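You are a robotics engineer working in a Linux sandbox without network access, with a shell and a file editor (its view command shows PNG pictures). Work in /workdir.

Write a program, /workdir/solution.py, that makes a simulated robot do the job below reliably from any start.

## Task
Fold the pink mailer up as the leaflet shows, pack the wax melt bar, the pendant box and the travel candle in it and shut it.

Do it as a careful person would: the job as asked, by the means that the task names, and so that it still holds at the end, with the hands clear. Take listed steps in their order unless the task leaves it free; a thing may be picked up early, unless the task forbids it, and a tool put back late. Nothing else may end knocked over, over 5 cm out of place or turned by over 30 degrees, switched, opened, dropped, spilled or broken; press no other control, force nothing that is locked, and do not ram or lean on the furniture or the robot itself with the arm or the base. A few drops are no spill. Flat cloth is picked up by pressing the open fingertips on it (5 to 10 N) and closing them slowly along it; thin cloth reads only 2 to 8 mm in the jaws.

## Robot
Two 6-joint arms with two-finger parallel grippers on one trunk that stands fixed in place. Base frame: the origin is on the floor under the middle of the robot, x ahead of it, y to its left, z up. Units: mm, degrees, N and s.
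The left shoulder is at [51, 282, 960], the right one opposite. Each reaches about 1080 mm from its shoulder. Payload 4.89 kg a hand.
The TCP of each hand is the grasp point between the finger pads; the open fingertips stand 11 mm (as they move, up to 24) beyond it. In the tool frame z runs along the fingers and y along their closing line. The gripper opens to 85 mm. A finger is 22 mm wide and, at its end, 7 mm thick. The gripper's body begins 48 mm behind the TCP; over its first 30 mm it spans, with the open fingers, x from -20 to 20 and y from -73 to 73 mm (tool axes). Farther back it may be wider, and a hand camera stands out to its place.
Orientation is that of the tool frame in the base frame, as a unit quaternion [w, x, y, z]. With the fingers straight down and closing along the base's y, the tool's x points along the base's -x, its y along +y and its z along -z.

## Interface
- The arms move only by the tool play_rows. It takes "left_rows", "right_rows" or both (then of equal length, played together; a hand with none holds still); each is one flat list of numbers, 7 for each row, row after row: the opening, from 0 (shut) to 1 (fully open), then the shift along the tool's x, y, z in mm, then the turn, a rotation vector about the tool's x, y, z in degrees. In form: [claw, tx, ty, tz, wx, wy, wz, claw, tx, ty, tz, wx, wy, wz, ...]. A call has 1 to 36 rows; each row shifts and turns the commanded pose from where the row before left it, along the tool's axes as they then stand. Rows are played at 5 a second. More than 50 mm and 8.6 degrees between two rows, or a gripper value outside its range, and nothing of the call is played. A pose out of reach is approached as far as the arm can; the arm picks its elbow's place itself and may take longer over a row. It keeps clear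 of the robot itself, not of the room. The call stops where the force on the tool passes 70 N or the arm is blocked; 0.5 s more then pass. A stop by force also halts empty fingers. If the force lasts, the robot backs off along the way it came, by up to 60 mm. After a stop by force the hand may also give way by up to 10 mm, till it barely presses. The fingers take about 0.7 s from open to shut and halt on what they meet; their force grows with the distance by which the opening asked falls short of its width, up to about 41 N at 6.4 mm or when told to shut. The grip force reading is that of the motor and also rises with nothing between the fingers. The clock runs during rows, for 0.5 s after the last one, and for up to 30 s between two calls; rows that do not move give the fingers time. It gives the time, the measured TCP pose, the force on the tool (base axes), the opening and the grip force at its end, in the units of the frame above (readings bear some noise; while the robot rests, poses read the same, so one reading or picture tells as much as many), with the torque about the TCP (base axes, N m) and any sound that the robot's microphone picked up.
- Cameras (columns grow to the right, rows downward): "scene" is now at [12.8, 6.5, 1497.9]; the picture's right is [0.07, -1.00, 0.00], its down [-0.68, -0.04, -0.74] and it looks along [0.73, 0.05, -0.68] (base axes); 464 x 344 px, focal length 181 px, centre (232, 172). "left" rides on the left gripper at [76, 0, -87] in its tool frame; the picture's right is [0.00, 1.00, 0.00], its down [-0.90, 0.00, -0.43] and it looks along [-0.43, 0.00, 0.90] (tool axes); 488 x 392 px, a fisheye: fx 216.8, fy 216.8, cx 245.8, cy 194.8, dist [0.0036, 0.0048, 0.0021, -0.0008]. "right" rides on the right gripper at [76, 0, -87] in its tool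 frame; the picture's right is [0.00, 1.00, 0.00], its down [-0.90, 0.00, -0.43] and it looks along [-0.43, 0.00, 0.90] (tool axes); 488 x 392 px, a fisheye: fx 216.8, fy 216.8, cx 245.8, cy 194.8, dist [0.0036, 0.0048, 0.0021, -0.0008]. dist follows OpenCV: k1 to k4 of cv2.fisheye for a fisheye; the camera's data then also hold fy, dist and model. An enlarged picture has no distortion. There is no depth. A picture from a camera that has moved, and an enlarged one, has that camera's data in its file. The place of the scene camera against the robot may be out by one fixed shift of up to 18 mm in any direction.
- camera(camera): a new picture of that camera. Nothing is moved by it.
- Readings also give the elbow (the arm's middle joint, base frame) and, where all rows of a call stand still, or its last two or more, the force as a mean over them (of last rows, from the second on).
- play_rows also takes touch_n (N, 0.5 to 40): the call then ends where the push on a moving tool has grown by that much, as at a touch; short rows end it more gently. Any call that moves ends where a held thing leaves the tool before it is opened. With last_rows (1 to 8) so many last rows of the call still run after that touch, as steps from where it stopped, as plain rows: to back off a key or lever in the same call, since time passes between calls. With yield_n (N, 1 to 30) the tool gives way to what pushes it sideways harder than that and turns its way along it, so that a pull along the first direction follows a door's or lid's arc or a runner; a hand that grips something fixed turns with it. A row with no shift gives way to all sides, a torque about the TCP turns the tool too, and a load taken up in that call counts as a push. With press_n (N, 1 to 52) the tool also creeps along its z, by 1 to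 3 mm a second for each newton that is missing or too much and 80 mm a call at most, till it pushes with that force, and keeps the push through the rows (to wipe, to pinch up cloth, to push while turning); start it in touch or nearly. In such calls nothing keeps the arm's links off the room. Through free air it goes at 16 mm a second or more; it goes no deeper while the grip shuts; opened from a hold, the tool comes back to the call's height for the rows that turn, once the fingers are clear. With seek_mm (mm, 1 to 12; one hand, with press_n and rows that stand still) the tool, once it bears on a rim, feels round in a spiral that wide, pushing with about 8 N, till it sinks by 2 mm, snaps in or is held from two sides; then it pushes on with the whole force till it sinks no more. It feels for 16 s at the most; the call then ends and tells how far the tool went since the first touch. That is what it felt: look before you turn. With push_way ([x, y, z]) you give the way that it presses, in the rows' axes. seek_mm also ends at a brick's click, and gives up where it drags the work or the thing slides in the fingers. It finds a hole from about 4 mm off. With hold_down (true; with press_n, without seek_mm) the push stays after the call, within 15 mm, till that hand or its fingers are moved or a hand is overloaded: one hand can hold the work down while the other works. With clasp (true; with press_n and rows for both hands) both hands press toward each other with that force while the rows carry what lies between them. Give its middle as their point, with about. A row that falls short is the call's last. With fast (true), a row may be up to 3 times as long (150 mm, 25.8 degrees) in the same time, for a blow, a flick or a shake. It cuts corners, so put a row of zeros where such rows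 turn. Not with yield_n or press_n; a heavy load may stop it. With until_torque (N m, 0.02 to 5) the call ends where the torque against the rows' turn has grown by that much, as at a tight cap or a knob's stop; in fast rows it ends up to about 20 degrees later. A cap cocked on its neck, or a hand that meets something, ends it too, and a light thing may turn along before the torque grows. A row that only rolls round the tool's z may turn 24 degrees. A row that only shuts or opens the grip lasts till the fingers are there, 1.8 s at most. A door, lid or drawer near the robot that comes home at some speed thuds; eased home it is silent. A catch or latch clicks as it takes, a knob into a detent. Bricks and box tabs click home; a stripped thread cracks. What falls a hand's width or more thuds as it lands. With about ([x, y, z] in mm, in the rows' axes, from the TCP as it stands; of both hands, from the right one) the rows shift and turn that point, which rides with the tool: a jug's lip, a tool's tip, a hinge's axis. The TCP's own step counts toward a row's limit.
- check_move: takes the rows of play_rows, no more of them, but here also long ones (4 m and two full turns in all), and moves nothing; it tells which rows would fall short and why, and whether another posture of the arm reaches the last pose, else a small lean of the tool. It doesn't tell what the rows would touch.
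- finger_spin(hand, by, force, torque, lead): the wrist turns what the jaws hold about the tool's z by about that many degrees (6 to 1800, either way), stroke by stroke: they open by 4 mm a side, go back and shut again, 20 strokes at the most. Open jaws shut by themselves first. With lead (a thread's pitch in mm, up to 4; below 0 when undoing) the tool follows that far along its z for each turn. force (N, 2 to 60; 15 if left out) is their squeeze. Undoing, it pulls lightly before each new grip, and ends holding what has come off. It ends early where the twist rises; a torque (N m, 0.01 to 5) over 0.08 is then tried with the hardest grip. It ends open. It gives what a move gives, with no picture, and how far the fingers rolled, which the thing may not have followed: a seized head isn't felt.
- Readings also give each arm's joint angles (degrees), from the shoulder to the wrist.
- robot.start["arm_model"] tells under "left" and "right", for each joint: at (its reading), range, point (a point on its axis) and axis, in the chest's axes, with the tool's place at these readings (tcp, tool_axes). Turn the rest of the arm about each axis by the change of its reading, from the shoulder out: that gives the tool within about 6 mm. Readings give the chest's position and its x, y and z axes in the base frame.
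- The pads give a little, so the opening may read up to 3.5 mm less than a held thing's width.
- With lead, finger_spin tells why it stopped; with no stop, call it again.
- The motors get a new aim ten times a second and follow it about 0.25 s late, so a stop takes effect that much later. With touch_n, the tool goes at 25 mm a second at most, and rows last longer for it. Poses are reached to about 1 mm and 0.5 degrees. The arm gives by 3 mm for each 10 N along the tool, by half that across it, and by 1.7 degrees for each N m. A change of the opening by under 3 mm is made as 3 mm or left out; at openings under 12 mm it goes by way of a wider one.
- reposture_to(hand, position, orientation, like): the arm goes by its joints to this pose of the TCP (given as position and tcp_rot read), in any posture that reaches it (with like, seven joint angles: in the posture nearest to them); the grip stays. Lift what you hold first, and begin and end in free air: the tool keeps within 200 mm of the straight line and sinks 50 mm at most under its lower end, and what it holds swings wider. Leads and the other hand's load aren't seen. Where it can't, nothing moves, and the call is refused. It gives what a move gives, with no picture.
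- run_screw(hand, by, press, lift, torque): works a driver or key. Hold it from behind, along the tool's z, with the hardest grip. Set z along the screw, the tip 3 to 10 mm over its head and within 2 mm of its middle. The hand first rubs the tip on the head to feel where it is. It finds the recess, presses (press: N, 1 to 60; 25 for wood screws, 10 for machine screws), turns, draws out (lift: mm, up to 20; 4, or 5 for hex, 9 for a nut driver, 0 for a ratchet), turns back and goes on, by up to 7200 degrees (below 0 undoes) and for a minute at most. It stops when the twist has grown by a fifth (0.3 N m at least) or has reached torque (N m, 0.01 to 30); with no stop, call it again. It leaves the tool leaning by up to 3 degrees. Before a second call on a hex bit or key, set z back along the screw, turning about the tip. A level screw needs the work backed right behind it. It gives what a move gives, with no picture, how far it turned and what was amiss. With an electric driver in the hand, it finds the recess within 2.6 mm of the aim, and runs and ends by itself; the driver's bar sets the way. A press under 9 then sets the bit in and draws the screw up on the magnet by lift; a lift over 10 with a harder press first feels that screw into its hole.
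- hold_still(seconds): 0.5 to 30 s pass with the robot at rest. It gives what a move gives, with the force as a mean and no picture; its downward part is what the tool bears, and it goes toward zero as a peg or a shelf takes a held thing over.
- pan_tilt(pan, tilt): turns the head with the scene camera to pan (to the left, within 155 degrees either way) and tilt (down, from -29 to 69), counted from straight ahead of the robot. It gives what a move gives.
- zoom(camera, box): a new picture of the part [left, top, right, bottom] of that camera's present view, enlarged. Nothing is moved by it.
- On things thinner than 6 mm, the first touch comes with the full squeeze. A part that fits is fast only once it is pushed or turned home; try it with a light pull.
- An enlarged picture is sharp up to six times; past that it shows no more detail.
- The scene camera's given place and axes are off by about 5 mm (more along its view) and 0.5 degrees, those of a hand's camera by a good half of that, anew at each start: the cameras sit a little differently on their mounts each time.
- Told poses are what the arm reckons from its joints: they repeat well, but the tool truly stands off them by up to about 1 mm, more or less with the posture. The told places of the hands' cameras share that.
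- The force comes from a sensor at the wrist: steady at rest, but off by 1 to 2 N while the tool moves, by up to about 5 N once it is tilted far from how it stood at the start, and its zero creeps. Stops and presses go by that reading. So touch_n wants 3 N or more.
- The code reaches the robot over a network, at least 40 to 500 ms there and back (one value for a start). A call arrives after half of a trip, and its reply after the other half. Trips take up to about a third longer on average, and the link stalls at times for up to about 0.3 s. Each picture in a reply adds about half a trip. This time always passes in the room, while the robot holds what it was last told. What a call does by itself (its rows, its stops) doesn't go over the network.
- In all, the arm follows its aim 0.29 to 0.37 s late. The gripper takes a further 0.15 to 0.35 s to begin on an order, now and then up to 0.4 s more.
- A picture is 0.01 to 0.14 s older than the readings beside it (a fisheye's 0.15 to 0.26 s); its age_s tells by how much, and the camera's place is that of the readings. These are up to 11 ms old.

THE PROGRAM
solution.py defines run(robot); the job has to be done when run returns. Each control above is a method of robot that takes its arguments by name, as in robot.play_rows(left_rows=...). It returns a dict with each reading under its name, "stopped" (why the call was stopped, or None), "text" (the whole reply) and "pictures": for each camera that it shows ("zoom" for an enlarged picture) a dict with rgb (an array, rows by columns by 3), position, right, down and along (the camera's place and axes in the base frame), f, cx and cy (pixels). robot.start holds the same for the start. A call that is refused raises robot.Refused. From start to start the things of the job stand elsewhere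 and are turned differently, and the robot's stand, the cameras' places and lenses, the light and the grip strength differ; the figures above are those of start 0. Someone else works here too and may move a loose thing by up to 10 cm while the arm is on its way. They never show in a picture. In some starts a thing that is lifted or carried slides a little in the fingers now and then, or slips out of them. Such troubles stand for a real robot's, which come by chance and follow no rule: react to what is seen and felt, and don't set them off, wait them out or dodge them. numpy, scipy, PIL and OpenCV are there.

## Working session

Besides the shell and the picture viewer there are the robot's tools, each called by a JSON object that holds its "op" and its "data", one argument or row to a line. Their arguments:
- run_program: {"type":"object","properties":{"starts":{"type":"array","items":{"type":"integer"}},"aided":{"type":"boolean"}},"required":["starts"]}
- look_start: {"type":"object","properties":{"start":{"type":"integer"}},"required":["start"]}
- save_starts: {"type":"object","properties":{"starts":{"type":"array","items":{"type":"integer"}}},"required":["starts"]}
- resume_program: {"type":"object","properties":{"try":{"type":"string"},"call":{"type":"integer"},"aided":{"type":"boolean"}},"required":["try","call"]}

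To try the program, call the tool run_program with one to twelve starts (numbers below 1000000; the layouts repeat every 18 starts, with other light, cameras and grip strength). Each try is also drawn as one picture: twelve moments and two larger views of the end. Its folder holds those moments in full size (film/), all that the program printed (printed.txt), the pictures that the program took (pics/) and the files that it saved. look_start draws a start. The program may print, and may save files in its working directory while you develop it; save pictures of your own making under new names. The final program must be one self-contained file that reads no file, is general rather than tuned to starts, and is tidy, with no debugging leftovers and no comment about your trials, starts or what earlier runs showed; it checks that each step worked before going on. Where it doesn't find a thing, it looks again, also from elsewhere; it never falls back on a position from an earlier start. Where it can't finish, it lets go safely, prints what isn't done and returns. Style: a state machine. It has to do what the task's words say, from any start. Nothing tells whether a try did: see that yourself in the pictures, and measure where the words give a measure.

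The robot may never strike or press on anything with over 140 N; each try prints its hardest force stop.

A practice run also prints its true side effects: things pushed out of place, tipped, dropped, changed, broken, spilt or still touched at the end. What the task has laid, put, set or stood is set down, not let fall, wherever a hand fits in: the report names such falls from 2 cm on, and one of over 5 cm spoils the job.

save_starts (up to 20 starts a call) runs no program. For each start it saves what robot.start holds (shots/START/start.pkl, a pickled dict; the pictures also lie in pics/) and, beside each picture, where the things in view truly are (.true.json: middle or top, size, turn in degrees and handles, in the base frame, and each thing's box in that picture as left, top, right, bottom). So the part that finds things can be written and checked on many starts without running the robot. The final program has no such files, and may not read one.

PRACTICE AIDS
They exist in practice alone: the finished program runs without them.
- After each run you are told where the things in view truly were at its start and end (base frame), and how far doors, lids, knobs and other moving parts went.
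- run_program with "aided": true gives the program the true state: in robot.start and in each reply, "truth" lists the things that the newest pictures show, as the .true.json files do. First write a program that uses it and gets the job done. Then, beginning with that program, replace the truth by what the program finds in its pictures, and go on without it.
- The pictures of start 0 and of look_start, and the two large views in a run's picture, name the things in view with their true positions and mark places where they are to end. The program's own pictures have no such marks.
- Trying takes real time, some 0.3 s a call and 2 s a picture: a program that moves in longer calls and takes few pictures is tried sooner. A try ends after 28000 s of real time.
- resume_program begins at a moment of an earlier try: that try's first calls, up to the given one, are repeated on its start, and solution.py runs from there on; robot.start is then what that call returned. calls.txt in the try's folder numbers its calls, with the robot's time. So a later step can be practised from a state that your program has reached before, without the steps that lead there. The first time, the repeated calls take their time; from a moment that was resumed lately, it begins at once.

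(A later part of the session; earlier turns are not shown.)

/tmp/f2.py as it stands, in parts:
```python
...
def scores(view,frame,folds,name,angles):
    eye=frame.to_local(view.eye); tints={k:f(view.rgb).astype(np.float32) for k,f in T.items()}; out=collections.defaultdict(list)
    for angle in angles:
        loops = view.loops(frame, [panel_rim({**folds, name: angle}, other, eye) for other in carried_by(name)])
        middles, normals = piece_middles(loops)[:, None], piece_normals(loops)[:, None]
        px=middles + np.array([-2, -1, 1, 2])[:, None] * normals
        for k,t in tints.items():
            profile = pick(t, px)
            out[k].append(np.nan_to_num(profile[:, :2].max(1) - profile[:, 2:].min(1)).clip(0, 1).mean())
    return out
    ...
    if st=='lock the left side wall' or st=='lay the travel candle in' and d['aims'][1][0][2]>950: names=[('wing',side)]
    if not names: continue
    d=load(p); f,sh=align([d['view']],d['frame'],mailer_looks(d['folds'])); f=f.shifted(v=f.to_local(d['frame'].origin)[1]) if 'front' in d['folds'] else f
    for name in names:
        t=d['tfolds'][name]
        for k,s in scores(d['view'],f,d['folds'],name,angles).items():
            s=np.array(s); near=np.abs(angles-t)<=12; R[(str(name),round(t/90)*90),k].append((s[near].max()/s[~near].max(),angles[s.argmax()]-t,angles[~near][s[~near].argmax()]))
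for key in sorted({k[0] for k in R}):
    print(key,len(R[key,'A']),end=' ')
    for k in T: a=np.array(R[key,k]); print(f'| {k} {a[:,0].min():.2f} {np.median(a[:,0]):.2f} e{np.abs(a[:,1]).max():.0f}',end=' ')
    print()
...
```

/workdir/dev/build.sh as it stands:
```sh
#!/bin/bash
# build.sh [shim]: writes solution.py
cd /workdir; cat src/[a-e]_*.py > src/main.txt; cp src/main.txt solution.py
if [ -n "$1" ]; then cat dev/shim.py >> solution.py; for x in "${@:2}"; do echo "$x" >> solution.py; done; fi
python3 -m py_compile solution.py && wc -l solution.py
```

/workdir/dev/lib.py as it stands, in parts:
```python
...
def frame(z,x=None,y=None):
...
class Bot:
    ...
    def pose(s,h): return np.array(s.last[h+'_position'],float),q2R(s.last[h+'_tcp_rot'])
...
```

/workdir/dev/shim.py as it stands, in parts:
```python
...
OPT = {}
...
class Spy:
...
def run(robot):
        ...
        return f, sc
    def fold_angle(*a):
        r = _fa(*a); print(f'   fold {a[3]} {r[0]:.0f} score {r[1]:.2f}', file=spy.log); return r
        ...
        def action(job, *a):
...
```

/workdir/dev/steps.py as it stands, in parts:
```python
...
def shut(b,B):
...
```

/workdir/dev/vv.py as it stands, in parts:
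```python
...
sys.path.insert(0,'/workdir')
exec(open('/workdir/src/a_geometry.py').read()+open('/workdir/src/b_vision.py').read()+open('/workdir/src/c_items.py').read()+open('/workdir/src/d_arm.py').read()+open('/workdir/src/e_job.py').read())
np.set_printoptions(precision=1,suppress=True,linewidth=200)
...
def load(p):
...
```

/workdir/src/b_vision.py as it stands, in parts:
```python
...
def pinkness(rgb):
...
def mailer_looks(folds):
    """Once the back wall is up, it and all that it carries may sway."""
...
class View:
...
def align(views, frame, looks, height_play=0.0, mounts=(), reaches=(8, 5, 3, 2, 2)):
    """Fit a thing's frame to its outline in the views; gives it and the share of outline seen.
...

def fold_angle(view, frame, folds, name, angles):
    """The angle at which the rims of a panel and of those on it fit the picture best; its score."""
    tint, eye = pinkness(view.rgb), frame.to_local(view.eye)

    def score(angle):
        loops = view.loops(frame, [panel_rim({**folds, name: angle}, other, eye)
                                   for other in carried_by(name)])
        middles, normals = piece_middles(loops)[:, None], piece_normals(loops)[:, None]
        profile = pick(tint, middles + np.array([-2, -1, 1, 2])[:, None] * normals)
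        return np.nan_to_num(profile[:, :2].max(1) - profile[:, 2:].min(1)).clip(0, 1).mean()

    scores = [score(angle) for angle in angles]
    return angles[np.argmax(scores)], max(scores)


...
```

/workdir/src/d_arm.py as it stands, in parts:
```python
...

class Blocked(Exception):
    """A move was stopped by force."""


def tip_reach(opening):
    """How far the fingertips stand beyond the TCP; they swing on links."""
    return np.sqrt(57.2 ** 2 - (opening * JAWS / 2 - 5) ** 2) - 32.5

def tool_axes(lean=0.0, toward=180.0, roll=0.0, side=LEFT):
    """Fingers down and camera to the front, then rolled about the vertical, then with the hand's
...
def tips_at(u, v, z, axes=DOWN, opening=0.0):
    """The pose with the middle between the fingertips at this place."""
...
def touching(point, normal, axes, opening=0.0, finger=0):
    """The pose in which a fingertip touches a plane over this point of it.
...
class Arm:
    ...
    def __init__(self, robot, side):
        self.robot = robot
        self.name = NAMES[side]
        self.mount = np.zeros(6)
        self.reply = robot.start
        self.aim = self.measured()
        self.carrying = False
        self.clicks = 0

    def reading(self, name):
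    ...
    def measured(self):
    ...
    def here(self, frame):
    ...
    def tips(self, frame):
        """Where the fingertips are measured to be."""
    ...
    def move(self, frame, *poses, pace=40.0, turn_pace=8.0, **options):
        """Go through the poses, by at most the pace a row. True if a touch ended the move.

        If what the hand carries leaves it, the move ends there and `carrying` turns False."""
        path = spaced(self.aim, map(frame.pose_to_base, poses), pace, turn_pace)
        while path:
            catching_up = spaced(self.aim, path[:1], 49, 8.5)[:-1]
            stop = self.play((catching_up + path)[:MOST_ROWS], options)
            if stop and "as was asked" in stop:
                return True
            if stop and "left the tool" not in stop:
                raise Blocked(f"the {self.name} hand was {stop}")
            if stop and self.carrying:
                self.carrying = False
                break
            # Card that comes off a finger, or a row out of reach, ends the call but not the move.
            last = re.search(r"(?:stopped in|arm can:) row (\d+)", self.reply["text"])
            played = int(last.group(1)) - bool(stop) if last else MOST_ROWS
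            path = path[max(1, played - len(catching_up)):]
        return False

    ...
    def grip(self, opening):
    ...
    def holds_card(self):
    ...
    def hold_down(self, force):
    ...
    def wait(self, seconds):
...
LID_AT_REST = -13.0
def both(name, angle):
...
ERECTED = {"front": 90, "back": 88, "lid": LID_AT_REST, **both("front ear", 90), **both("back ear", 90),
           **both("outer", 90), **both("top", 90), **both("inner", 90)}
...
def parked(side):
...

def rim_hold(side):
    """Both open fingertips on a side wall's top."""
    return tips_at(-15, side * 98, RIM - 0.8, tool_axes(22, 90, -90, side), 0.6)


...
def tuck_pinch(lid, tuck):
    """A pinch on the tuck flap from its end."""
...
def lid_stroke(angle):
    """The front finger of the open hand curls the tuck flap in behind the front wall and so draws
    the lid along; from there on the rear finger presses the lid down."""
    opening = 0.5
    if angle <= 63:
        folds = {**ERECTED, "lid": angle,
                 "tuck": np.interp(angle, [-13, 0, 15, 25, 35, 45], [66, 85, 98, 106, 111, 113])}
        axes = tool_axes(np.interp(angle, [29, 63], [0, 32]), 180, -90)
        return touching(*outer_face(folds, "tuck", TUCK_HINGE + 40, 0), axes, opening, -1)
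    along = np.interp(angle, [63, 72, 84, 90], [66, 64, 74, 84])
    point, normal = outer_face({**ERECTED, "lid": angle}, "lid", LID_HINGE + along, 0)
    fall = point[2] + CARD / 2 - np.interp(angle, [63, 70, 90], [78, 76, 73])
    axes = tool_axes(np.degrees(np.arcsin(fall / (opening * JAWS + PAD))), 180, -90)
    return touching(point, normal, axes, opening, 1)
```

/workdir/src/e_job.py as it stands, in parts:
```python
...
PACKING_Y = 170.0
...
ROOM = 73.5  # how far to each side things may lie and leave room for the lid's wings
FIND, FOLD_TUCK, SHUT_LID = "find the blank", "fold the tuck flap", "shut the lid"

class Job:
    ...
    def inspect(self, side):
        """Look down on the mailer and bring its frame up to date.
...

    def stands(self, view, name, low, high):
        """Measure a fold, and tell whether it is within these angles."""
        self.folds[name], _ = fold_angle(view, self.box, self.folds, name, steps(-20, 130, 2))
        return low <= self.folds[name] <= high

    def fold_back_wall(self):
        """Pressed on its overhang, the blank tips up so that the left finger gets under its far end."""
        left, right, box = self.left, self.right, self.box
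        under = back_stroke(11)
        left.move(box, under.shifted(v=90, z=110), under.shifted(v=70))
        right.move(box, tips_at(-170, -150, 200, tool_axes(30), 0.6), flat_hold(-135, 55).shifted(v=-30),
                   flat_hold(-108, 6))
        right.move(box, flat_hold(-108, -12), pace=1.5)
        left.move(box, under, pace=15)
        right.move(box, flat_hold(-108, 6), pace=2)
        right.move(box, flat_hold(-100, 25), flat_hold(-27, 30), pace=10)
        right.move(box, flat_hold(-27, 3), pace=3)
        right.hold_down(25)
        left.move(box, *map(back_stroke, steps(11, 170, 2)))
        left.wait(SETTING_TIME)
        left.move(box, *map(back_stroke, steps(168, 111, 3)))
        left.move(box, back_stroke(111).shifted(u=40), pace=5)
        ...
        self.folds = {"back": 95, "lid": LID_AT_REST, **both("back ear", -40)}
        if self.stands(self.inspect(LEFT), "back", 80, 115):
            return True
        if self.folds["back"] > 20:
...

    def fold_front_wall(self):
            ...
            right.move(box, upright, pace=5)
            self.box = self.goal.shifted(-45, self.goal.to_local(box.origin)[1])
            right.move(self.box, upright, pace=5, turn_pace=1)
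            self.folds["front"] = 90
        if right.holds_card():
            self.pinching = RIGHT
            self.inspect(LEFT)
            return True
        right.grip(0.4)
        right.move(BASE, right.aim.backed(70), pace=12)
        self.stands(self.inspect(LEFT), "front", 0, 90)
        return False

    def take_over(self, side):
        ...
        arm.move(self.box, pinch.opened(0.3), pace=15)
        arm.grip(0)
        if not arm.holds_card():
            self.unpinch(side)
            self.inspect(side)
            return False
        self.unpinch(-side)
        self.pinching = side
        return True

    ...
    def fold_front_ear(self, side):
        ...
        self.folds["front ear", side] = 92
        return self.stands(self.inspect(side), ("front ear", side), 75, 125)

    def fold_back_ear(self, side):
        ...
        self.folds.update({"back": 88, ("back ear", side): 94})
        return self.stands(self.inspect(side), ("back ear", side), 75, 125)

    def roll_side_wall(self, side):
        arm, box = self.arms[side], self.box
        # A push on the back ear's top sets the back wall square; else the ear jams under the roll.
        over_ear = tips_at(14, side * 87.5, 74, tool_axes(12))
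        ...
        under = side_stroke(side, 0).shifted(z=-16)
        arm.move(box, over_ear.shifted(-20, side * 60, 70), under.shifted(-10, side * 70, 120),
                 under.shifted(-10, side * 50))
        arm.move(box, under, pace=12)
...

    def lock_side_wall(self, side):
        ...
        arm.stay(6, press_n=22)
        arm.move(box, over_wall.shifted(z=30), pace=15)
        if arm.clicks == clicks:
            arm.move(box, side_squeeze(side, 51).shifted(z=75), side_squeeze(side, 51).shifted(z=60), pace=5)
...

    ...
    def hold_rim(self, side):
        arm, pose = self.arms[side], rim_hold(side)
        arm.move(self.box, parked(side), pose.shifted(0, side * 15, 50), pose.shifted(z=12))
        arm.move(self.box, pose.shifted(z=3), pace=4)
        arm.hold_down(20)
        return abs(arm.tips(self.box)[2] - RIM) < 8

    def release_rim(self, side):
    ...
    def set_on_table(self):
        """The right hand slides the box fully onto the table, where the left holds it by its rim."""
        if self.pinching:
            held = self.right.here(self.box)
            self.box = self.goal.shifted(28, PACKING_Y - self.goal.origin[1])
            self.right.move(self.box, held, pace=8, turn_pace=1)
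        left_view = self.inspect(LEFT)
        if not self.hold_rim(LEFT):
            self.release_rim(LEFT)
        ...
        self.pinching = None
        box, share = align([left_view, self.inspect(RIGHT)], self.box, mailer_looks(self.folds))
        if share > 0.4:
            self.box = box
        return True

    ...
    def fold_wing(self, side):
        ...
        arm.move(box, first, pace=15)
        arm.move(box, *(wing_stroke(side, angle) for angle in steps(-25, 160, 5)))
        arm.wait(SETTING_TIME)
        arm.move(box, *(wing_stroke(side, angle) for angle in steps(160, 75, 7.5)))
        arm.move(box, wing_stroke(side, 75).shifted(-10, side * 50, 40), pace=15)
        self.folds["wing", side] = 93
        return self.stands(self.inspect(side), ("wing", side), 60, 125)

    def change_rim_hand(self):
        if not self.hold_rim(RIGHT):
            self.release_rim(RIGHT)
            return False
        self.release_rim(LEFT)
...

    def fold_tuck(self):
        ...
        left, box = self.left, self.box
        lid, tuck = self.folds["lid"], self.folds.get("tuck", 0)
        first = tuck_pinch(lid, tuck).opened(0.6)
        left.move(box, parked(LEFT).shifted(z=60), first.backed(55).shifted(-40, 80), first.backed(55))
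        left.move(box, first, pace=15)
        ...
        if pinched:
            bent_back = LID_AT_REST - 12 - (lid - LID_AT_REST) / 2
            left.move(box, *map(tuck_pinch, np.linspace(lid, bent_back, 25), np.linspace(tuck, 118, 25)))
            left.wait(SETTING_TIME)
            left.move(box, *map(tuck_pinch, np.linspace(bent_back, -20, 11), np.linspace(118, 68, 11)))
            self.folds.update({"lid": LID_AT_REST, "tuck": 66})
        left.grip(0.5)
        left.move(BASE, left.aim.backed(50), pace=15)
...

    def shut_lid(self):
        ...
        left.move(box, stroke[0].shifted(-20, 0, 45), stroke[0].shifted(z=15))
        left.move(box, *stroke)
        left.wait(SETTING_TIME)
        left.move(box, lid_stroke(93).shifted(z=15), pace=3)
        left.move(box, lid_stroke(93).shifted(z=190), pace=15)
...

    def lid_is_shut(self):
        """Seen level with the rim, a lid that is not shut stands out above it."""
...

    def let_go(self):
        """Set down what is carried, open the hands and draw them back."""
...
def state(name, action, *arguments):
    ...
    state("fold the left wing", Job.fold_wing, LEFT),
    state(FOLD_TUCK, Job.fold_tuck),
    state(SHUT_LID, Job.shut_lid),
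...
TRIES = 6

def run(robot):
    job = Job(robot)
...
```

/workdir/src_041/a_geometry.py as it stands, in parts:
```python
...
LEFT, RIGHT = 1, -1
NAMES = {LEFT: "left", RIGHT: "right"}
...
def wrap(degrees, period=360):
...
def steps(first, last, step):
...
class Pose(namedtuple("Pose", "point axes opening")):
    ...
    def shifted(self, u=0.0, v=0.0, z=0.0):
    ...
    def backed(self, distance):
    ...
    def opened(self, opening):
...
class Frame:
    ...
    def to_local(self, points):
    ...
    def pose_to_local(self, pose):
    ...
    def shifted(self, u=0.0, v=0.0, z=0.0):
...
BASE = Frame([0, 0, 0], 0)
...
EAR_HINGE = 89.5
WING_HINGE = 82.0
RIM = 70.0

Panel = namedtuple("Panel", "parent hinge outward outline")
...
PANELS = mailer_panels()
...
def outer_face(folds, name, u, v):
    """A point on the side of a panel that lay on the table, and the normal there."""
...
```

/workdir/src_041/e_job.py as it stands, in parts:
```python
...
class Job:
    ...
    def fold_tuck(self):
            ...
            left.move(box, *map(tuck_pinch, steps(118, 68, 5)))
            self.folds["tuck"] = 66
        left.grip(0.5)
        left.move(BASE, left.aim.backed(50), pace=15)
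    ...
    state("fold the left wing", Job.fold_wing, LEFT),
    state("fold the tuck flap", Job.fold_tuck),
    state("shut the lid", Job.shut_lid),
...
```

View /workdir/view/a.png

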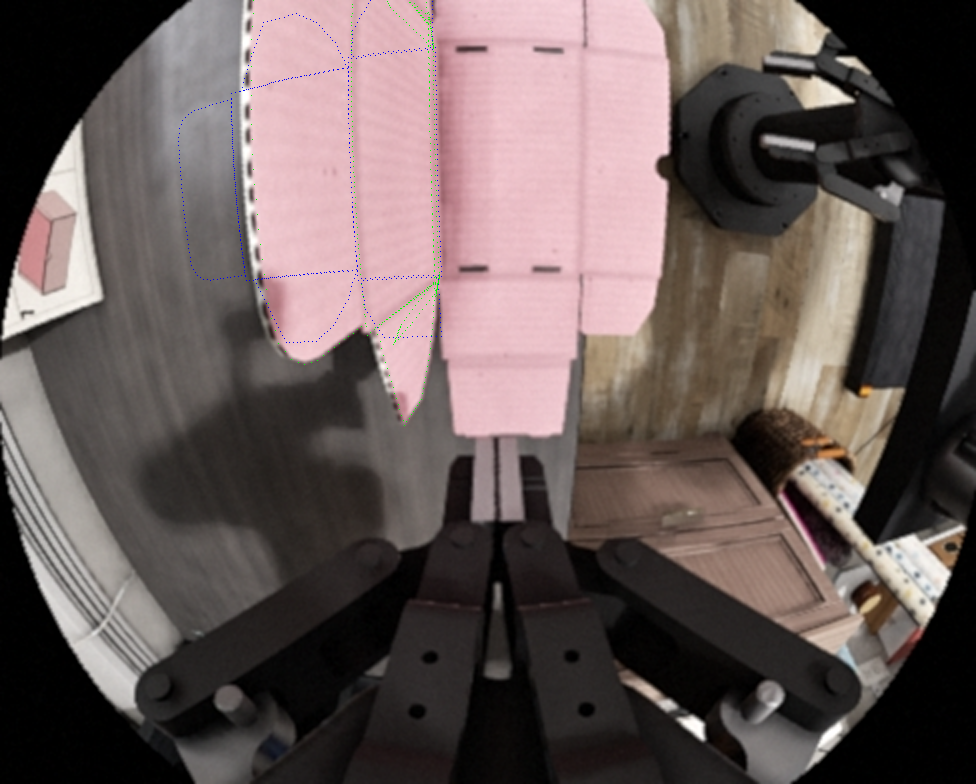

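```bash
cd /workdir; python3 - <<'E'
s=open('/tmp/f2.py').read()
import re
s=re.sub(r"(?m)^T=.*","F=lambda rgb:pinkness(rgb)*np.sqrt(100/(rgb.mean(-1)+10))\nT={0:F,0.25:F,0.5:F,1:F}",s)
s=s.replace("out[k].append(np.nan_to_num(profile[:, :2].max(1) - profile[:, 2:].min(1)).clip(0, 1).mean())","out[k].append(np.nan_to_num(profile[:, :2].max(1) - profile[:, 2:].min(1)).clip(0, 1).mean()-k*(profile.max(1)<0.3).mean())")
s=s.replace("R[key,'A']","R[key,0]").replace("s[near].max()/s[~near].max()","s[near].max()-s[~near].max()").replace(",'F'])",",0.5])").replace("{a[:,0].min():.2f} {np.median(a[:,0]):.2f}","{a[:,0].min():.3f} {np.median(a[:,0]):.2f}")
s=s.replace("    if not names: continue","    if st=='calibrate the cameras' and side==1 and abs(d['aims'][0][1][1,0])>0.9: names=['back']\n    if not names: continue").replace("    for name in names:\n","    if st.startswith('calib'): d['view'].mount=np.array(load(sorted(glob.glob(p[:-8]+'v*.pkl'))[-1])['mounts'][0]); f=d['true']; d['folds']={'back': 95, 'lid': LID_AT_REST, **both('back ear', -40)}\n    for name in names:\n")
open('/tmp/f2.py','w').write(s)
E
python3 /tmp/f2.py
```

```text
("('back ear', -1)", 90) 16 | 0 0.088 0.23 e7 | 0.25 0.088 0.23 e7 | 0.5 0.088 0.23 e7 | 1 0.088 0.23 e7 
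("('back ear', 1)", 90) 16 | 0 0.141 0.20 e7 | 0.25 0.141 0.21 e7 | 0.5 0.141 0.21 e7 | 1 0.141 0.21 e7 
("('front ear', -1)", 0) 16 | 0 0.232 0.32 e2 | 0.25 0.205 0.32 e2 | 0.5 0.178 0.31 e2 | 1 0.124 0.29 e2 
("('front ear', -1)", 90) 17 | 0 0.058 0.19 e6 | 0.25 0.058 0.18 e6 | 0.5 0.058 0.18 e6 | 1 0.046 0.18 e8 
("('front ear', 1)", 0) 16 | 0 0.241 0.27 e2 | 0.25 0.226 0.26 e2 | 0.5 0.204 0.25 e2 | 1 0.159 0.23 e2 
("('front ear', 1)", 90) 16 | 0 0.136 0.18 e4 | 0.25 0.136 0.19 e4 | 0.5 0.136 0.19 e4 | 1 0.136 0.19 e4 
("('wing', -1)", 0) 14 | 0 0.066 0.10 e8 | 0.25 0.064 0.09 e8 | 0.5 0.051 0.09 e8 | 1 0.022 0.08 e8 
("('wing', -1)", 90) 14 | 0 0.170 0.23 e2 | 0.25 0.175 0.23 e2 | 0.5 0.175 0.23 e2 | 1 0.175 0.23 e2 
("('wing', 1)", 0) 15 | 0 0.152 0.19 e6 | 0.25 0.141 0.19 e6 | 0.5 0.130 0.19 e6 | 1 0.108 0.19 e6 
("('wing', 1)", 90) 14 | 0 0.079 0.19 e6 | 0.25 0.083 0.20 e6 | 0.5 0.087 0.20 e6 | 1 0.094 0.20 e6 
('back', 0) 31 | 0 0.043 0.06 e10 | 0.25 0.067 0.09 e10 | 0.5 0.067 0.10 e10 | 1 0.056 0.10 e10 
('back', 90) 16 | 0 -0.000 0.02 e91 | 0.25 0.007 0.02 e11 | 0.5 0.007 0.02 e11 | 1 0.007 0.02 e11 
[[  0.    0.    0.    0.    0.    0.    0.    0.    0.    0.    0.    0.    0.    0.    0.    0. ]
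 [  0.3   0.5  -0.1   0.1  10.6   0.4   0.5   1.   10.8  11.4   0.5   0.1   0.1   0.8   0.5   0.4]
 [106.  106.  -18.  -14.  106.  106.  -18.  -14.  106.  -14.  -18.  106.  -18.  -16.  -18.  -14. ]]
```

```bash
cd /workdir; sed -n '315,321p' runs/043_start205/calls.txt; cat > /tmp/setup205.py <<'E'
def diag(job):
    spy=job.left.robot; left,box=job.left,job.box
    angles = np.concatenate([steps(LID_AT_REST, 63, 2), steps(64, 98, 1.5)])
    stroke = [lid_stroke(angle) for angle in angles]
    left.move(box, stroke[0].shifted(-20, 0, 45), stroke[0].shifted(z=15))
    left.move(box,*stroke[:33])
    for k in range(33,len(stroke),3):
        left.move(box,*stroke[k:k+3]); job.right.reply=left.reply; m=spy.T['pink mailer']
        print(f"a{angles[min(k+2,len(angles)-1)]:.0f} lid {spy.T['lid']['now']:.0f} T {spy.T['tuck flap']['now']:.0f} box {m['centre']} {m['yaw']+90:.0f} t{m['tilt']} L{left.tips(box)} {left.reading('contact_force')} g{left.reading('finger_gap'):.1f} R{job.right.tips(box)} {job.right.reading('contact_force')}")
    return True
STATES=[state('diag',diag)]
OPT.update(resume='/workdir/runs/043_start205/s317.pkl')
E
dev/build.sh shim "$(cat /tmp/setup205.py)"
```

```text
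315 752.5 s play_rows
316 753.9 s play_rows
317 755.3 s play_rows
318 757.4 s play_rows
319 765.2 s play_rows
320 772.2 s play_rows
321 773.0 s play_rows
1423 solution.py
```

{"op": "resume_program", "data": {
  "try": "043_start205",
  "call": 317,
  "aided": true
}}

```text
start 205: the program ran to its end; ended at 782 s after 14 calls; force stops 0; side effects: order mailer flap is still touched; order mailer right side is still touched; order mailer right roll is still touched; order mailer lid is still touched; picture: runs/044_start205/film.png
truly, at the start (base frame, mm): pink mailer middle [735.0, 146.0, 741.0], turned -58.0 degrees; wax melt bar middle [860.0, -179.0, 752.0], turned -87.0 degrees; pink mailer inside top [739.0, 148.0, 743.0], turned -58.0 degrees; pendant box middle [775.0, -178.0, 752.0], turned -94.0 degrees; travel candle middle [690.0, -177.0, 752.0], turned -84.0 degrees; pink mailer left outer wall middle [667.0, 254.0, 741.0], turned to -0.0 degrees (shut 90.0, open 0.0); pink mailer left front ear middle [601.0, 196.0, 741.0], turned to -0.0 degrees (shut 90.0, open 0.0); pink mailer left wall top middle [647.0, 286.0, 741.0], turned to 0.0 degrees (shut 90.0, open 0.0); pink mailer left inner wall middle [628.0, 317.0, 741.0], turned to 0.0 degrees (shut 90.0, open 0.0); pink mailer front wall middle [661.0, 99.0, 741.0], turned to 0.0 degrees (shut 90.0, open 0.0); pink mailer left back ear middle [748.0, 289.0, 741.0], turned to 0.0 degrees (shut 90.0, open 0.0); pink mailer back wall middle [810.0, 193.0, 741.0], turned to -0.0 degrees (shut 90.0, open 0.0); pink mailer left lid wing middle [825.0, 330.0, 741.0], turned to 0.0 degrees (shut 90.0, open 0.0); pink mailer right front ear middle [723.0, 4.0, 741.0],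 turned to -0.0 degrees (shut 90.0, open 0.0); pink mailer lid middle [883.0, 240.0, 741.0], turned to -0.0 degrees (shut 90.0, open 0.0); order tray middle [775.0, -178.0, 745.0], turned -90.0 degrees
truly, at the end (base frame, mm): pink mailer middle [680.0, 176.0, 741.0], turned -79.0 degrees; wax melt bar middle [693.0, 123.0, 751.0], turned -170.0 degrees; pink mailer inside top [684.0, 177.0, 743.0], turned -79.0 degrees; pendant box middle [672.0, 226.0, 751.0], turned -167.0 degrees; travel candle middle [684.0, 171.0, 751.0], turned -86.0 degrees; pink mailer right wall top middle [697.0, 87.0, 810.0], turned to 87.0 degrees (shut 90.0, open 0.0); pink mailer lid middle [683.0, 176.0, 818.0], turned to 81.2 degrees (shut 90.0, open 0.0); pink mailer tuck flap middle [631.0, 167.0, 795.0], turned to 97.1 degrees (shut 90.0, open 0.0); pink mailer right lid wing middle [694.0, 97.0, 793.0], turned to 95.0 degrees (shut 90.0, open 0.0); pink mailer right front ear middle [667.0, 82.0, 774.0], turned to 89.5 degrees (shut 90.0, open 0.0); pink mailer right outer wall middle [697.0, 84.0, 776.0], turned to 89.6 degrees (shut 90.0, open 0.0); pink mailer right inner wall middle [696.0, 91.0, 776.0], turned to 92.4 degrees (shut 90.0, open 0.0); pink mailer front wall middle [627.0, 166.0, 775.0], turned to 89.7 degrees (shut 90.0, open 0.0); pink mailer right back ear middle [726.0, 93.0, 774.0], turned to 89.5 degrees (shut 90.0, open 0.0); pink mailer left lid wing middle [664.0, 254.0, 793.0], turned to 96.0 degrees (shut 90.0, open 0.0); pink mailer left wall top middle [664.0, 265.0, 810.0], turned to 88.2 degrees (shut 90.0, open 0.0)
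truly, parts that move: pink mailer left outer wall turns from 90 (shut) to 0 (open) degrees: -0 at the start, -0 to 90.4 on the way, 89.6 at the end; pink mailer left front ear turns from 90 (shut) to 0 (open) degrees: -0 at the start, -0 to 152 on the way, 89.5 at the end; pink mailer left wall top turns from 90 (shut) to 0 (open) degrees: 0 at the start, 0 to 99.5 on the way, 88.2 at the end; pink mailer left inner wall turns from 90 (shut) to 0 (open) degrees: 0 at the start, 0 to 109 on the way, 91.2 at the end; pink mailer front wall turns from 90 (shut) to 0 (open) degrees: 0 at the start, -3.4 to 89.9 on the way, 89.7 at the end; pink mailer left back ear turns from 90 (shut) to 0 (open) degrees: 0 at the start, -69.1 to 156.9 on the way, 89.5 at the end; pink mailer back wall turns from 90 (shut) to 0 (open) degrees: -0 at the start, -0.5 to 158.3 on the way, 89.3 at the end; pink mailer left lid wing turns from 90 (shut) to 0 (open) degrees: 0 at the start, 0 to 162.1 on the way, 96 at the end
a57 lid 51 T 114 box [697.0, 170.0, 741.0] 0 t0 L[-20.3   0.  103.4] [-1.7  1.2  4.5] g43.6 R[-14.5 -97.7  66.6] [-2.1 -0.8 19.3]
a63 lid 57 T 113 box [697.0, 170.0, 741.0] 0 t0 L[-23.5   0.1  95.4] [-2.1  0.1  4. ] g43.6 R[-14.5 -97.7  66.6] [-2.  -0.8 19.3]
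a67 lid 62 T 112 box [697.0, 170.0, 741.0] 0 t0 L[-23.1  -0.1  90.9] [-2.8 -1.9  4.2] g44.0 R[-14.5 -97.8  66.6] [-1.8 -1.1 19.3]
a71 lid 67 T 106 box [697.0, 170.0, 741.0] 0 t0 L[-25.5  -0.1  87.2] [-1.7 -1.3  4.1] g44.0 R[-14.5 -97.8  66.6] [-2.1 -0.9 19.1]
a76 lid 71 T 104 box [697.0, 170.0, 741.0] 0 t0 L[-30.2  -0.3  83.5] [1.6 0.  2.2] g42.8 R[-14.5 -97.7  66.6] [-2.1 -0.9 19.3]
a80 lid 76 T 101 box [697.0, 170.0, 741.0] 0 t0 L[-35.6   0.5  80.3] [1.7 0.6 2.4] g42.8 R[-14.5 -97.7  66.6] [-2.1 -0.9 19.5]
a85 lid 80 T 99 box [697.0, 170.0, 741.0] 0 t0 L[-41.1   0.2  78.2] [4.5 0.8 3.6] g43.2 R[-14.5 -97.7  66.6] [-2.1 -0.9 19.7]
a89 lid 80 T 98 box [694.0, 171.0, 741.0] 2 t0 L[-46.9   0.2  79.9] [ 7.5  1.5 11.9] g44.4 R[-15.1 -97.6  66.3] [-3.  -1.4 18.8]
a94 lid 80 T 98 box [694.0, 171.0, 741.0] 2 t0 L[-48.1   0.3  82.3] [10.9  3.6 27.5] g46.0 R[-14.9 -97.6  66.2] [-4.  -1.7 19.2]
a98 lid 81 T 97 box [680.0, 176.0, 741.0] 11 t0 L[-52.2  -0.2  69.4] [-2.4  0.3  3.3] g46.0 R[-16.  -97.6  64.6] [-6.4 -2.3 18.4]
The mailer is folded, packed and shut.
```

```bash
cd /workdir; cp -r src src_043; python3 - <<'E'
def sub(p,*pairs):
    s=open(p).read()
    for a,b in pairs:
        assert s.count(a)==1,(a,s.count(a)); s=s.replace(a,b)
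    open(p,'w').write(s)
sub('src/b_vision.py',
('''def fold_angle(view, frame, folds, name, angles):
    """The angle at which the rims of a panel and of those on it fit the picture best; its score."""
    tint, eye = pinkness(view.rgb), frame.to_local(view.eye)
''','''def fold_angle(view, frame, folds, name):
    """The angle at which the rims of a panel and of those on it fit the picture best; its score."""
    tint = pinkness(view.rgb) * np.sqrt(100 / (view.rgb.mean(-1) + 10))  # makes up for shade
    eye = frame.to_local(view.eye)
'''),
('''        return np.nan_to_num(profile[:, :2].max(1) - profile[:, 2:].min(1)).clip(0, 1).mean()

    scores''','''        fall = np.nan_to_num(profile[:, :2].max(1) - profile[:, 2:].min(1))
        return fall.clip(0, 1).mean() - 0.5 * (profile.max(1) < 0.3).mean()

    angles = steps(0 if PANELS[name].parent == "floor" else -44, 130, 2)
    scores'''))
sub('src/d_arm.py',
('''class Blocked(Exception):
    """A move was stopped by force."""
''','''class Blocked(Exception):
    """A move was stopped by force."""

    def __init__(self, side, reason):
        super().__init__(f"the {NAMES[side]} hand was {reason}")
        self.side = side
'''),
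('''        self.name = NAMES[side]
''','''        self.side = side
        self.name = NAMES[side]
'''),
('''raise Blocked(f"the {self.name} hand was {stop}")''','''raise Blocked(self.side, stop)'''),
('''def rim_hold(side):''','''def wall_touch(side):
    """Both open fingertips against a side wall from outside."""
    name = "outer", side
    return touching(*outer_face(ERECTED, name, -15, side * 143), rim_hold(side).axes, 0.6)


def rim_hold(side):'''))
sub('src/e_job.py',
('''    def stands(self, view, name, low, high):
        """Measure a fold, and tell whether it is within these angles."""
        self.folds[name], _ = fold_angle(view, self.box, self.folds, name, steps(-20, 130, 2))
        return low <= self.folds[name] <= high
''','''    def measure_fold(self, side, name):
        view = self.inspect(side)
        self.folds[name], _ = fold_angle(view, self.box, self.folds, name)
        return self.folds[name]

    def slide_box(self, frame):
        """The hand that pinches the front wall slides the box."""
        arm = self.arms[self.pinching]
        arm.move(frame, arm.here(self.box), pace=6, turn_pace=1)
        self.box = frame

    def square_to_edge(self):
        """The side walls are to overhang the table's edge far enough for a finger."""
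        square = self.goal.shifted(-45, self.goal.to_local(self.box.origin)[1])
        if abs(square.to_local(self.box.origin)[0]) > 3 or abs(wrap(square.yaw - self.box.yaw)) > 1.5:
            self.slide_box(square)
'''),
('''self.stands(self.inspect(LEFT), "back", 80, 115):''','''self.measure_fold(LEFT, "back") > 80:'''),
('''            self.box = self.goal.shifted(-45, self.goal.to_local(box.origin)[1])
            right.move(self.box, upright, pace=5, turn_pace=1)
            self.folds["front"] = 90
        if right.holds_card():
            self.pinching = RIGHT
            self.inspect(LEFT)
            return True
        right.grip(0.4)
        right.move(BASE, right.aim.backed(70), pace=12)
        self.stands(self.inspect(LEFT), "front", 0, 90)
''','''            self.folds["front"], self.pinching = 90, RIGHT
            self.square_to_edge()
        if right.holds_card():
            self.inspect(LEFT)
            return True
        self.pinching = None
        right.grip(0.4)
        right.move(BASE, right.aim.backed(70), pace=12)
        self.measure_fold(LEFT, "front")
'''),
('''self.stands(self.inspect(side), ("front ear", side), 75, 125)''','''self.measure_fold(side, ("front ear", side)) > 72'''),
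('''self.stands(self.inspect(side), ("back ear", side), 75, 125)''','''self.measure_fold(side, ("back ear", side)) > 72'''),
('''self.stands(self.inspect(side), ("wing", side), 60, 125)''','''self.measure_fold(side, ("wing", side)) > 72'''),
('''    def roll_side_wall(self, side):
''','''    def roll_side_wall(self, side):
        self.square_to_edge()
'''),
('''under.shifted(-10, side * 70, 120),
                 under.shifted(-10, side * 50))''','''under.shifted(-25, side * 70, 120),
                 under.shifted(-25, side * 50))'''),
('''        arm.grip(0)
        arm.grip(0.3)
        over_wall = tips_at(0, side * EAR_HINGE, RIM + 6, tool_axes(10))
''','''        arm.grip(0)
        if arm.reading("finger_gap") < 12:
            # The jaws feel where the wall is. Both arms give way to a push between them.
            felt = arm.tips(box)[1] + 0.3 * arm.reading("contact_force") @ box.axes[:, 1]
            box = self.box = box.shifted(v=felt - side * WALL_MIDDLE)
        arm.grip(0.3)
        over_wall = tips_at(0, side * WALL_MIDDLE, RIM + 6, tool_axes(10))
'''),
('''        arm.move(box, over_wall.shifted(z=30), pace=15)
''','''        arm.move(BASE, arm.measured().shifted(z=35).opened(0), pace=15)
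'''),
('''        arm, pose = self.arms[side], rim_hold(side)
        arm.move(self.box, parked(side), pose.shifted(0, side * 15, 50), pose.shifted(z=12))
        arm.move(self.box, pose.shifted(z=3), pace=4)
        arm.hold_down(20)
        return abs(arm.tips(self.box)[2] - RIM) < 8
''','''        """The rim is narrow, so the hand first feels for the wall."""
        arm, touch, hold = self.arms[side], wall_touch(side), rim_hold(side)
        arm.move(self.box, parked(side), touch.shifted(0, side * 30, 70), touch.shifted(v=side * 12))
        if arm.move(self.box, touch.shifted(v=-side * 10), pace=1, touch_n=4):
            self.box = self.box.shifted(v=self.box.pose_to_local(arm.measured()).point[1] - touch.point[1])
        arm.move(self.box, touch.shifted(v=side * 5), touch.shifted(0, side * 5, 30), hold.shifted(z=12), pace=12)
        arm.move(self.box, hold.shifted(z=3), pace=4)
        arm.hold_down(20)
        return abs(arm.tips(self.box)[2] - RIM) < 8
'''),
('''        if self.pinching:
            held = self.right.here(self.box)
            self.box = self.goal.shifted(28, PACKING_Y - self.goal.origin[1])
            self.right.move(self.box, held, pace=8, turn_pace=1)
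        left_view = self.inspect(LEFT)
''','''        self.slide_box(self.goal.shifted(28, PACKING_Y - self.goal.origin[1]))
        self.inspect(LEFT)
'''),
('''        box, share = align([left_view, self.inspect(RIGHT)], self.box, mailer_looks(self.folds))
        if share > 0.4:
            self.box = box
''',''),
('''steps(-25, 160, 5)''','''steps(-25, 156, 5)'''),('''steps(160, 75, 7.5)''','''steps(156, 75, 7.5)'''),
('''self.folds["wing", side] = 93''','''self.folds["wing", side] = 92'''),
)
sub('src/a_geometry.py',('RIM = 70.0\n','WALL_MIDDLE = 90.0\nRIM = 70.0\n'))
E
cat > /tmp/setup205.py <<'E'
def show(job,t):
    spy=job.left.robot; m=spy.T['pink mailer']; box=job.box
    print(f"{t} lid {spy.T['lid']['now']:.0f} T {spy.T['tuck flap']['now']:.0f} box {m['centre']} {m['yaw']+90:.0f} t{m['tilt']} L{job.left.tips(box)} {job.left.reading('contact_force')} believed lid {job.folds['lid']}")
def diag(job):
    spy=job.left.robot; left=job.left; job.box=job.box.shifted(v=3.7); box=job.box.shifted(u=-16)
    angles = np.concatenate([steps(LID_AT_REST, 63, 2), steps(64, 98, 1.5)])
    stroke = [lid_stroke(angle) for angle in angles]
    left.move(box, stroke[0].shifted(-20, 0, 45), stroke[0].shifted(z=15))
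    left.move(box,*stroke[:33]); show(job,'a')
    for k in range(33,len(stroke),6):
        left.move(box,*stroke[k:k+6]); show(job,angles[k])
    left.wait(7)
    left.move(box, lid_stroke(93).shifted(z=15), pace=3)
    left.move(box, lid_stroke(93).shifted(z=190), pace=15)
    print(job.lid_is_shut()); show(job,'seen')
    return True
STATES=[state('diag',diag)]
OPT.update(resume='/workdir/runs/043_start205/s317.pkl')
E
sed -i "s/def fold_angle(\*a):/def fold_angle(*a):/" dev/shim.py; dev/build.sh shim "$(cat /tmp/setup205.py)"
```

```text
1458 solution.py
```

{"op": "resume_program", "data": {
  "try": "043_start205",
  "call": 317,
  "aided": true
}}

```text
start 205: the program ran to its end; ended at 797 s after 15 calls; force stops 0; side effects: none; picture: runs/045_start205/film.png
truly, at the start (base frame, mm): pink mailer middle [735.0, 146.0, 741.0], turned -58.0 degrees; wax melt bar middle [860.0, -179.0, 752.0], turned -87.0 degrees; pink mailer inside top [739.0, 148.0, 743.0], turned -58.0 degrees; pendant box middle [775.0, -178.0, 752.0], turned -94.0 degrees; travel candle middle [690.0, -177.0, 752.0], turned -84.0 degrees; pink mailer left outer wall middle [667.0, 254.0, 741.0], turned to -0.0 degrees (shut 90.0, open 0.0); pink mailer left front ear middle [601.0, 196.0, 741.0], turned to -0.0 degrees (shut 90.0, open 0.0); pink mailer left wall top middle [647.0, 286.0, 741.0], turned to 0.0 degrees (shut 90.0, open 0.0); pink mailer left inner wall middle [628.0, 317.0, 741.0], turned to 0.0 degrees (shut 90.0, open 0.0); pink mailer front wall middle [661.0, 99.0, 741.0], turned to 0.0 degrees (shut 90.0, open 0.0); pink mailer left back ear middle [748.0, 289.0, 741.0], turned to 0.0 degrees (shut 90.0, open 0.0); pink mailer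 back wall middle [810.0, 193.0, 741.0], turned to -0.0 degrees (shut 90.0, open 0.0); pink mailer left lid wing middle [825.0, 330.0, 741.0], turned to 0.0 degrees (shut 90.0, open 0.0); pink mailer right front ear middle [723.0, 4.0, 741.0], turned to -0.0 degrees (shut 90.0, open 0.0); pink mailer lid middle [883.0, 240.0, 741.0], turned to -0.0 degrees (shut 90.0, open 0.0); order tray middle [775.0, -178.0, 745.0], turned -90.0 degrees
truly, at the end (base frame, mm): pink mailer middle [669.0, 181.0, 741.0], turned -76.0 degrees; pink mailer inside top [673.0, 182.0, 743.0], turned -76.0 degrees; pink mailer right wall top middle [690.0, 94.0, 810.0], turned to 86.7 degrees (shut 90.0, open 0.0); pink mailer right outer wall middle [691.0, 91.0, 776.0], turned to 89.6 degrees (shut 90.0, open 0.0); pink mailer right lid wing middle [684.0, 102.0, 824.0], turned to 93.6 degrees (shut 90.0, open 0.0); pink mailer front wall middle [616.0, 169.0, 775.0], turned to 90.2 degrees (shut 90.0, open 0.0); pink mailer lid middle [681.0, 184.0, 843.0], turned to 49.3 degrees (shut 90.0, open 0.0); pink mailer tuck flap middle [616.0, 168.0, 862.0], turned to 67.5 degrees (shut 90.0, open 0.0); pink mailer back wall middle [721.0, 194.0, 776.0], turned to 91.0 degrees (shut 90.0, open 0.0); pink mailer left lid wing middle [647.0, 258.0, 824.0], turned to 95.9 degrees (shut 90.0, open 0.0); pink mailer left wall top middle [647.0, 269.0, 810.0], turned to 88.2 degrees (shut 90.0, open 0.0); pink mailer left outer wall middle [647.0, 272.0, 776.0], turned to 89.6 degrees (shut 90.0, open 0.0); order tray middle [781.0, -178.0, 745.0], turned -90.0 degrees
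truly, parts that move: pink mailer left outer wall turns from 90 (shut) to 0 (open) degrees: -0 at the start, -0 to 89.6 on the way, 89.6 at the end; pink mailer left front ear turns from 90 (shut) to 0 (open) degrees: -0 at the start, -0 to 89.5 on the way, 89.5 at the end; pink mailer left wall top turns from 90 (shut) to 0 (open) degrees: 0 at the start, 0 to 88.2 on the way, 88.2 at the end; pink mailer left inner wall turns from 90 (shut) to 0 (open) degrees: 0 at the start, 0 to 91.2 on the way, 91.2 at the end; pink mailer front wall turns from 90 (shut) to 0 (open) degrees: 0 at the start, 0 to 90.2 on the way, 90.2 at the end; pink mailer left back ear turns from 90 (shut) to 0 (open) degrees: 0 at the start, 0 to 89.5 on the way, 89.5 at the end; pink mailer back wall turns from 90 (shut) to 0 (open) degrees: -0 at the start, -0 to 91 on the way, 91 at the end; pink mailer left lid wing turns from 90 (shut) to 0 (open) degrees: 0 at the start, 0 to 96.1 on the way, 95.9 at the end
a lid 52 T 91 box [697.0, 170.0, 741.0] 0 t0 L[-31.8   0.3 110.3] [0.7 0.7 1.2] believed lid -13.0
53.0 lid 64 T 90 box [697.0, 170.0, 741.0] 0 t0 L[-38.7  -0.   93.6] [ 0.7 -0.1  1.4] believed lid -13.0
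64.0 lid 71 T 78 box [697.0, 170.0, 741.0] 0 t0 L[-40.8  -0.4  86.3] [-1.4 -0.5  2.3] believed lid -13.0
72.86956521739131 lid 78 T 68 box [697.0, 170.0, 741.0] 0 t0 L[-52.    0.1  80.4] [ 2.6 -0.6  2. ] believed lid -13.0
81.73913043478261 lid 80 T 68 box [691.0, 172.0, 741.0] 4 t0 L[-62.8  -0.   81.6] [ 7.1  2.1 13.7] believed lid -13.0
90.6086956521739 lid 80 T 77 box [669.0, 180.0, 741.0] 16 t0 L[-68.6   0.5  70.2] [-1.   1.2  6. ] believed lid -13.0
False
seen lid 49 T 68 box [669.0, 181.0, 741.0] 14 t0 L[-19.6 180.1 249. ] [ 0.3 -0.3 -0.2] believed lid 61.0
The mailer is folded, packed and shut.
```

```bash
cd /workdir; grep -h -A3 '== shut the lid' runs/04[13]_start*/log.txt | grep ' 27r ' | sed -E 's/.*tips(\[[^]]*\]) (F\[[^]]*\]).*(lid=[0-9]+).*/\1 \2 \3/' ; python3 - <<'E'
def sub(p,*pairs):
    s=open(p).read()
    for a,b in pairs:
        assert s.count(a)==1,(a,s.count(a)); s=s.replace(a,b)
    open(p,'w').write(s)
sub('src/d_arm.py',("np.interp(angle, [63, 72, 84, 90], [66, 64, 74, 84])","np.interp(angle, [63, 69, 78], [66, 66, 84])"))
sub('src/e_job.py',
('''        lid, tuck = self.folds["lid"], self.folds.get("tuck", 0)
        first = tuck_pinch(lid, tuck).opened(0.6)
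''','''        first = tuck_pinch(LID_AT_REST, 0).opened(0.6)
'''),
('''            bent_back = LID_AT_REST - 12 - (lid - LID_AT_REST) / 2
            left.move(box, *map(tuck_pinch, np.linspace(lid, bent_back, 25), np.linspace(tuck, 118, 25)))
''','''            left.move(box, *map(tuck_pinch, np.linspace(LID_AT_REST, -25, 25), np.linspace(0, 118, 25)))
'''),
('''np.linspace(bent_back, -20, 11)''','''np.linspace(-25, -20, 11)'''),
('''            self.folds.update({"lid": LID_AT_REST, "tuck": 66})
''','''            self.folds["tuck"] = 66
'''),
('''        angles = np.concatenate([steps(LID_AT_REST, 63, 2), steps(64, 98, 1.5)])
        stroke = [lid_stroke(angle) for angle in angles if angle > self.folds["lid"] - 6]
''','''        angles = np.concatenate([steps(LID_AT_REST, 63, 2), steps(64, 78, 1)])
        stroke = [lid_stroke(angle) for angle in angles if angle > min(self.folds["lid"], 80) - 6]
'''),
('''        left.move(box, *stroke)
''','''        left.move(box, *stroke)
        left.move(box, *map(lid_stroke, steps(78, 98, 1.5)), touch_n=20)
'''),
('''        left.move(box, lid_stroke(93).shifted(z=15), pace=3)
        left.move(box, lid_stroke(93).shifted(z=190), pace=15)
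        if self.lid_is_shut():
            return True
        # A lid that has sprung far open has missed the front wall with its flap.
        return False if self.folds["lid"] > 62 else FOLD_TUCK
''','''        left.move(BASE, left.aim.shifted(z=24), pace=3)
        left.move(box, lid_stroke(90).shifted(z=185), pace=15)
        return self.lid_is_shut()
'''),
('''        self.hold_rim(RIGHT)
        return SHUT_LID if self.folds["lid"] > 62 else FOLD_TUCK
''','''        self.hold_rim(RIGHT)
        return SHUT_LID
'''),
('''FIND, FOLD_TUCK, SHUT_LID = "find the blank", "fold the tuck flap", "shut the lid"''','''FIND, SHUT_LID = "find the blank", "shut the lid"'''),
('''state(FOLD_TUCK, Job.fold_tuck)''','''state("fold the tuck flap", Job.fold_tuck)'''),
('''    def let_go(self):''','''    def back_away(self, side):
        """After a stop by force, the hand makes room and looks at the mailer again."""
        arm = self.arms[side]
        arm.move(BASE, arm.aim.backed(60), arm.aim.backed(60).shifted(z=100), pace=10)
        if not arm.carrying:
            self.inspect(side)

    def let_go(self):'''),
)
s=open('src/e_job.py').read()
s=s[:s.index('def run(robot):')]+'''def work(job, state, blocked):
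    """Do a step. One stop by force in it counts as a failed try; a second one ends the job."""
    try:
        return state.action(job, *state.arguments)
    except Blocked as trouble:
        if state.name in blocked or trouble.side == job.pinching:
            raise
        print(f"Was stopped while trying to {state.name}: {trouble}")
        blocked.add(state.name)
        job.back_away(trouble.side)
        return False


def run(robot):
    job = Job(robot)
    names = [state.name for state in STATES]
    failures, blocked = Counter(), set()
    index = 0
    while index < len(STATES) and max(failures.values(), default=0) < TRIES:
        name = names[index]
        try:
            outcome = work(job, STATES[index], blocked)
        except (Blocked, robot.Refused) as trouble:
            print(f"Could not {name}: {trouble}")
            break
        if outcome and not isinstance(outcome, str):
            index += 1
        else:
            failures[name] += 1
            print(f"Did not manage to {name} (try {failures[name]}).")
            index = names.index(outcome or name)
    if index < len(STATES):
        job.let_go()
        print("Not done: " + "; ".join(names[index:]) + ".")
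    else:
        print("The mailer is folded, packed and shut.")
'''
open('src/e_job.py','w').write(s)
E
dev/build.sh shim "OPT.update(first='shut the lid',resume='/workdir/runs/043_start205/s317.pkl')"; cd dev; sed -n 1,200p dry.py | head -60
```

```text
[-50.6   0.   70.8] F[2.2 0.6 7.7] lid=91
[-49.3   0.4  70.9] F[ 1.4 -0.7  7.9] lid=91
[-32.3  -0.   82.2] F[ 2.3 -0.1  0.3] lid=73
[-24.3   0.1  89.6] F[2.  0.7 1.5] lid=62
[-33.7   0.2  80.9] F[ 2.4 -0.7  2.5] lid=75
[-49.4   0.4  70.9] F[2.1 1.  8.8] lid=91
[-49.1  -0.4  70.6] F[ 1.7 -0.2  9.3] lid=91
[-22.9  -0.6  91.2] F[-1.   1.3  0.8] lid=61
[-50.7   0.2  72.8] F[1.1 0.  3.8] lid=80
[-48.8  -0.5  70.5] F[ 3.1 -0.2 11.6] lid=91
[-25.2  -0.7  87.8] F[-0.3  0.1  2.9] lid=64
[-50.    0.   70.7] F[ 1.5 -0.7  6.1] lid=91
[-50.2  -0.5  71.2] F[ 0.3 -0.3  6.1] lid=91
[-50.3   0.2  71.3] F[2.2 0.6 7.9] lid=91
1455 solution.py
"""kinematic dry run: reach, joint jumps, extents, clearance against the model"""
import sys,json; sys.path.insert(0,'/workdir/dev')
import kin, geo, pickle
exec(open('/workdir/src/main.txt').read())
np.set_printoptions(precision=0,suppress=True,linewidth=200)
K=int(sys.argv[1]); CLEAR=len(sys.argv)>2
T={}
for n in('scene','left','right'):
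    for t in json.load(open(f'/workdir/shots/{K}/pics/000_{n}.true.json'))['things']: T[t['name']]=t
MAP={'front':'F','back':'B','lid':'lid','tuck':'T'}
for s,S in((1,'L'),(-1,'R')):
    for a,b in(('front ear','FE'),('back ear','BE'),('wing','W'),('outer','O'),('top','T'),('inner','I')): MAP[a,s]=S+b
class Mock:
    class Refused(Exception): pass
    def __init__(s):
        s.start=pickle.load(open(f'/workdir/shots/{K}/start.pkl','rb')); s.t=0; s.n=0; s.pics=0
        s.p={h:(np.array(s.start[h+'_position']),geo.q2R(s.start[h+'_tcp_rot']),1.) for h in('left','right')}
        s.q={h:np.array(s.start[h+'_joint angles'])[kin.IDX] for h in('left','right')}; s.ext=[0,0]; s.state=''; s.log={}
    def reply(s,stop=None):
        r={'text':'heard: click','stopped':stop,'pictures':{'left':None,'right':None}}
        for h,(p,R,g) in s.p.items(): r.update({h+'_position':p,h+'_tcp_rot':geo.R2q(R),h+'_finger_gap':max(3,g*85),h+'_contact_force':[0,0,0],h+'_grip_force':30})
        return r
    def note(s,k,v,t):
        if v>s.log.get(k,(-1e9,))[0]: s.log[k]=(v,t)
    def play_rows(s,**kw):
        h='left' if 'left_rows' in kw else 'right'; rows=np.reshape(kw[h+'_rows'],(-1,7)); s.n+=1; s.t+=.8+.2*len(rows); assert len(rows)<=36
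        for i,r in enumerate(rows):
            assert np.linalg.norm(r[1:4])<=50 and np.linalg.norm(r[4:])<=8.6 and 0<=r[0]<=1,r
            p,R,g=s.p[h]; p=p+R@r[1:4]; R=R@turn(r[4:],1); s.p[h]=(p,R,r[0]); q,e=kin.ik(h,p,R,s.q[h]); jump=np.abs(q-s.q[h]).max(); s.q[h]=q
            if e>1: s.note(h+' short',e,f'call {s.n} {p} {q}')
            if jump>16: s.note(h+' jump',jump,f'call {s.n} {p} {q}')
            if abs(q[2])<22: s.note(h+' straight',-abs(q[2]),f'call {s.n} {p}')
            P=np.array(kin.fk(h,q,True)[2]); s.ext=[min(s.ext[0],P[3:,1].min()),max(s.ext[1],P[3:,1].max())]
            if CLEAR and job.box is not None and np.linalg.norm(r[1:4])>9:
                B=geo.Box(*job.box.origin[:2],job.box.yaw); o=s.p['right' if h=='left' else 'left']
                for w in geo.clear(B,{MAP[k]:v for k,v in job.folds.items()},s.p[h],6,600-B.o[0],o).split():
                    n,d=w.split('='); 
                    if float(d)<(25 if 'hand' in n else 6): s.note(h+' '+n.split(':')[0],-float(d),f'{n} call {s.n} row {i+1}/{len(rows)} {B.inv(p+R[:,2]*tip_reach(r[0]))}')
            if 'touch_n' in kw and 'draw' in s.state and (p+R[:,2]*tip_reach(r[0]))[2]<743: return s.reply('as was asked')
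            if 'touch_n' in kw and 'front wall' in s.state and i==3: return s.reply('as was asked')
            if 'touch_n' in kw and 'lay' in s.state and abs(r[3])<2 and i==8: return s.reply('as was asked')
        return s.reply()
    def hold_still(s,seconds): s.t+=seconds; return s.reply()
    def camera(s,camera): s.pics+=1; s.t+=.5; return s.reply()
    def check_move(s,**kw):
        p,R,g=s.p['right']; q=s.q['right']
        for r in np.reshape(kw['right_rows'],(-1,7)):
            p=p+R@r[1:4]; R=R@turn(r[4:],1); q,e=kin.ik('right',p,R,q)
            if e>1: return {'text':'short'}
        return {'text':'ok'}
class View:
    def __init__(s,*a): pass
    def shows_pink(s,f,p): return np.zeros(len(p),bool)
align=lambda v,f,*a,**k:(f,1)
def spot_blank(s,*a):
    if s.box is None: t=T['pink mailer']; s.box=Frame([*t['centre'][:2],740],t['yaw']+90)
    return True
Job.spot_blank=spot_blank; Job.stands=lambda *a:True
find_table_edge=lambda v,b:(Frame([600,200,740],0),1)
Arm.holds=lambda *a:True
```

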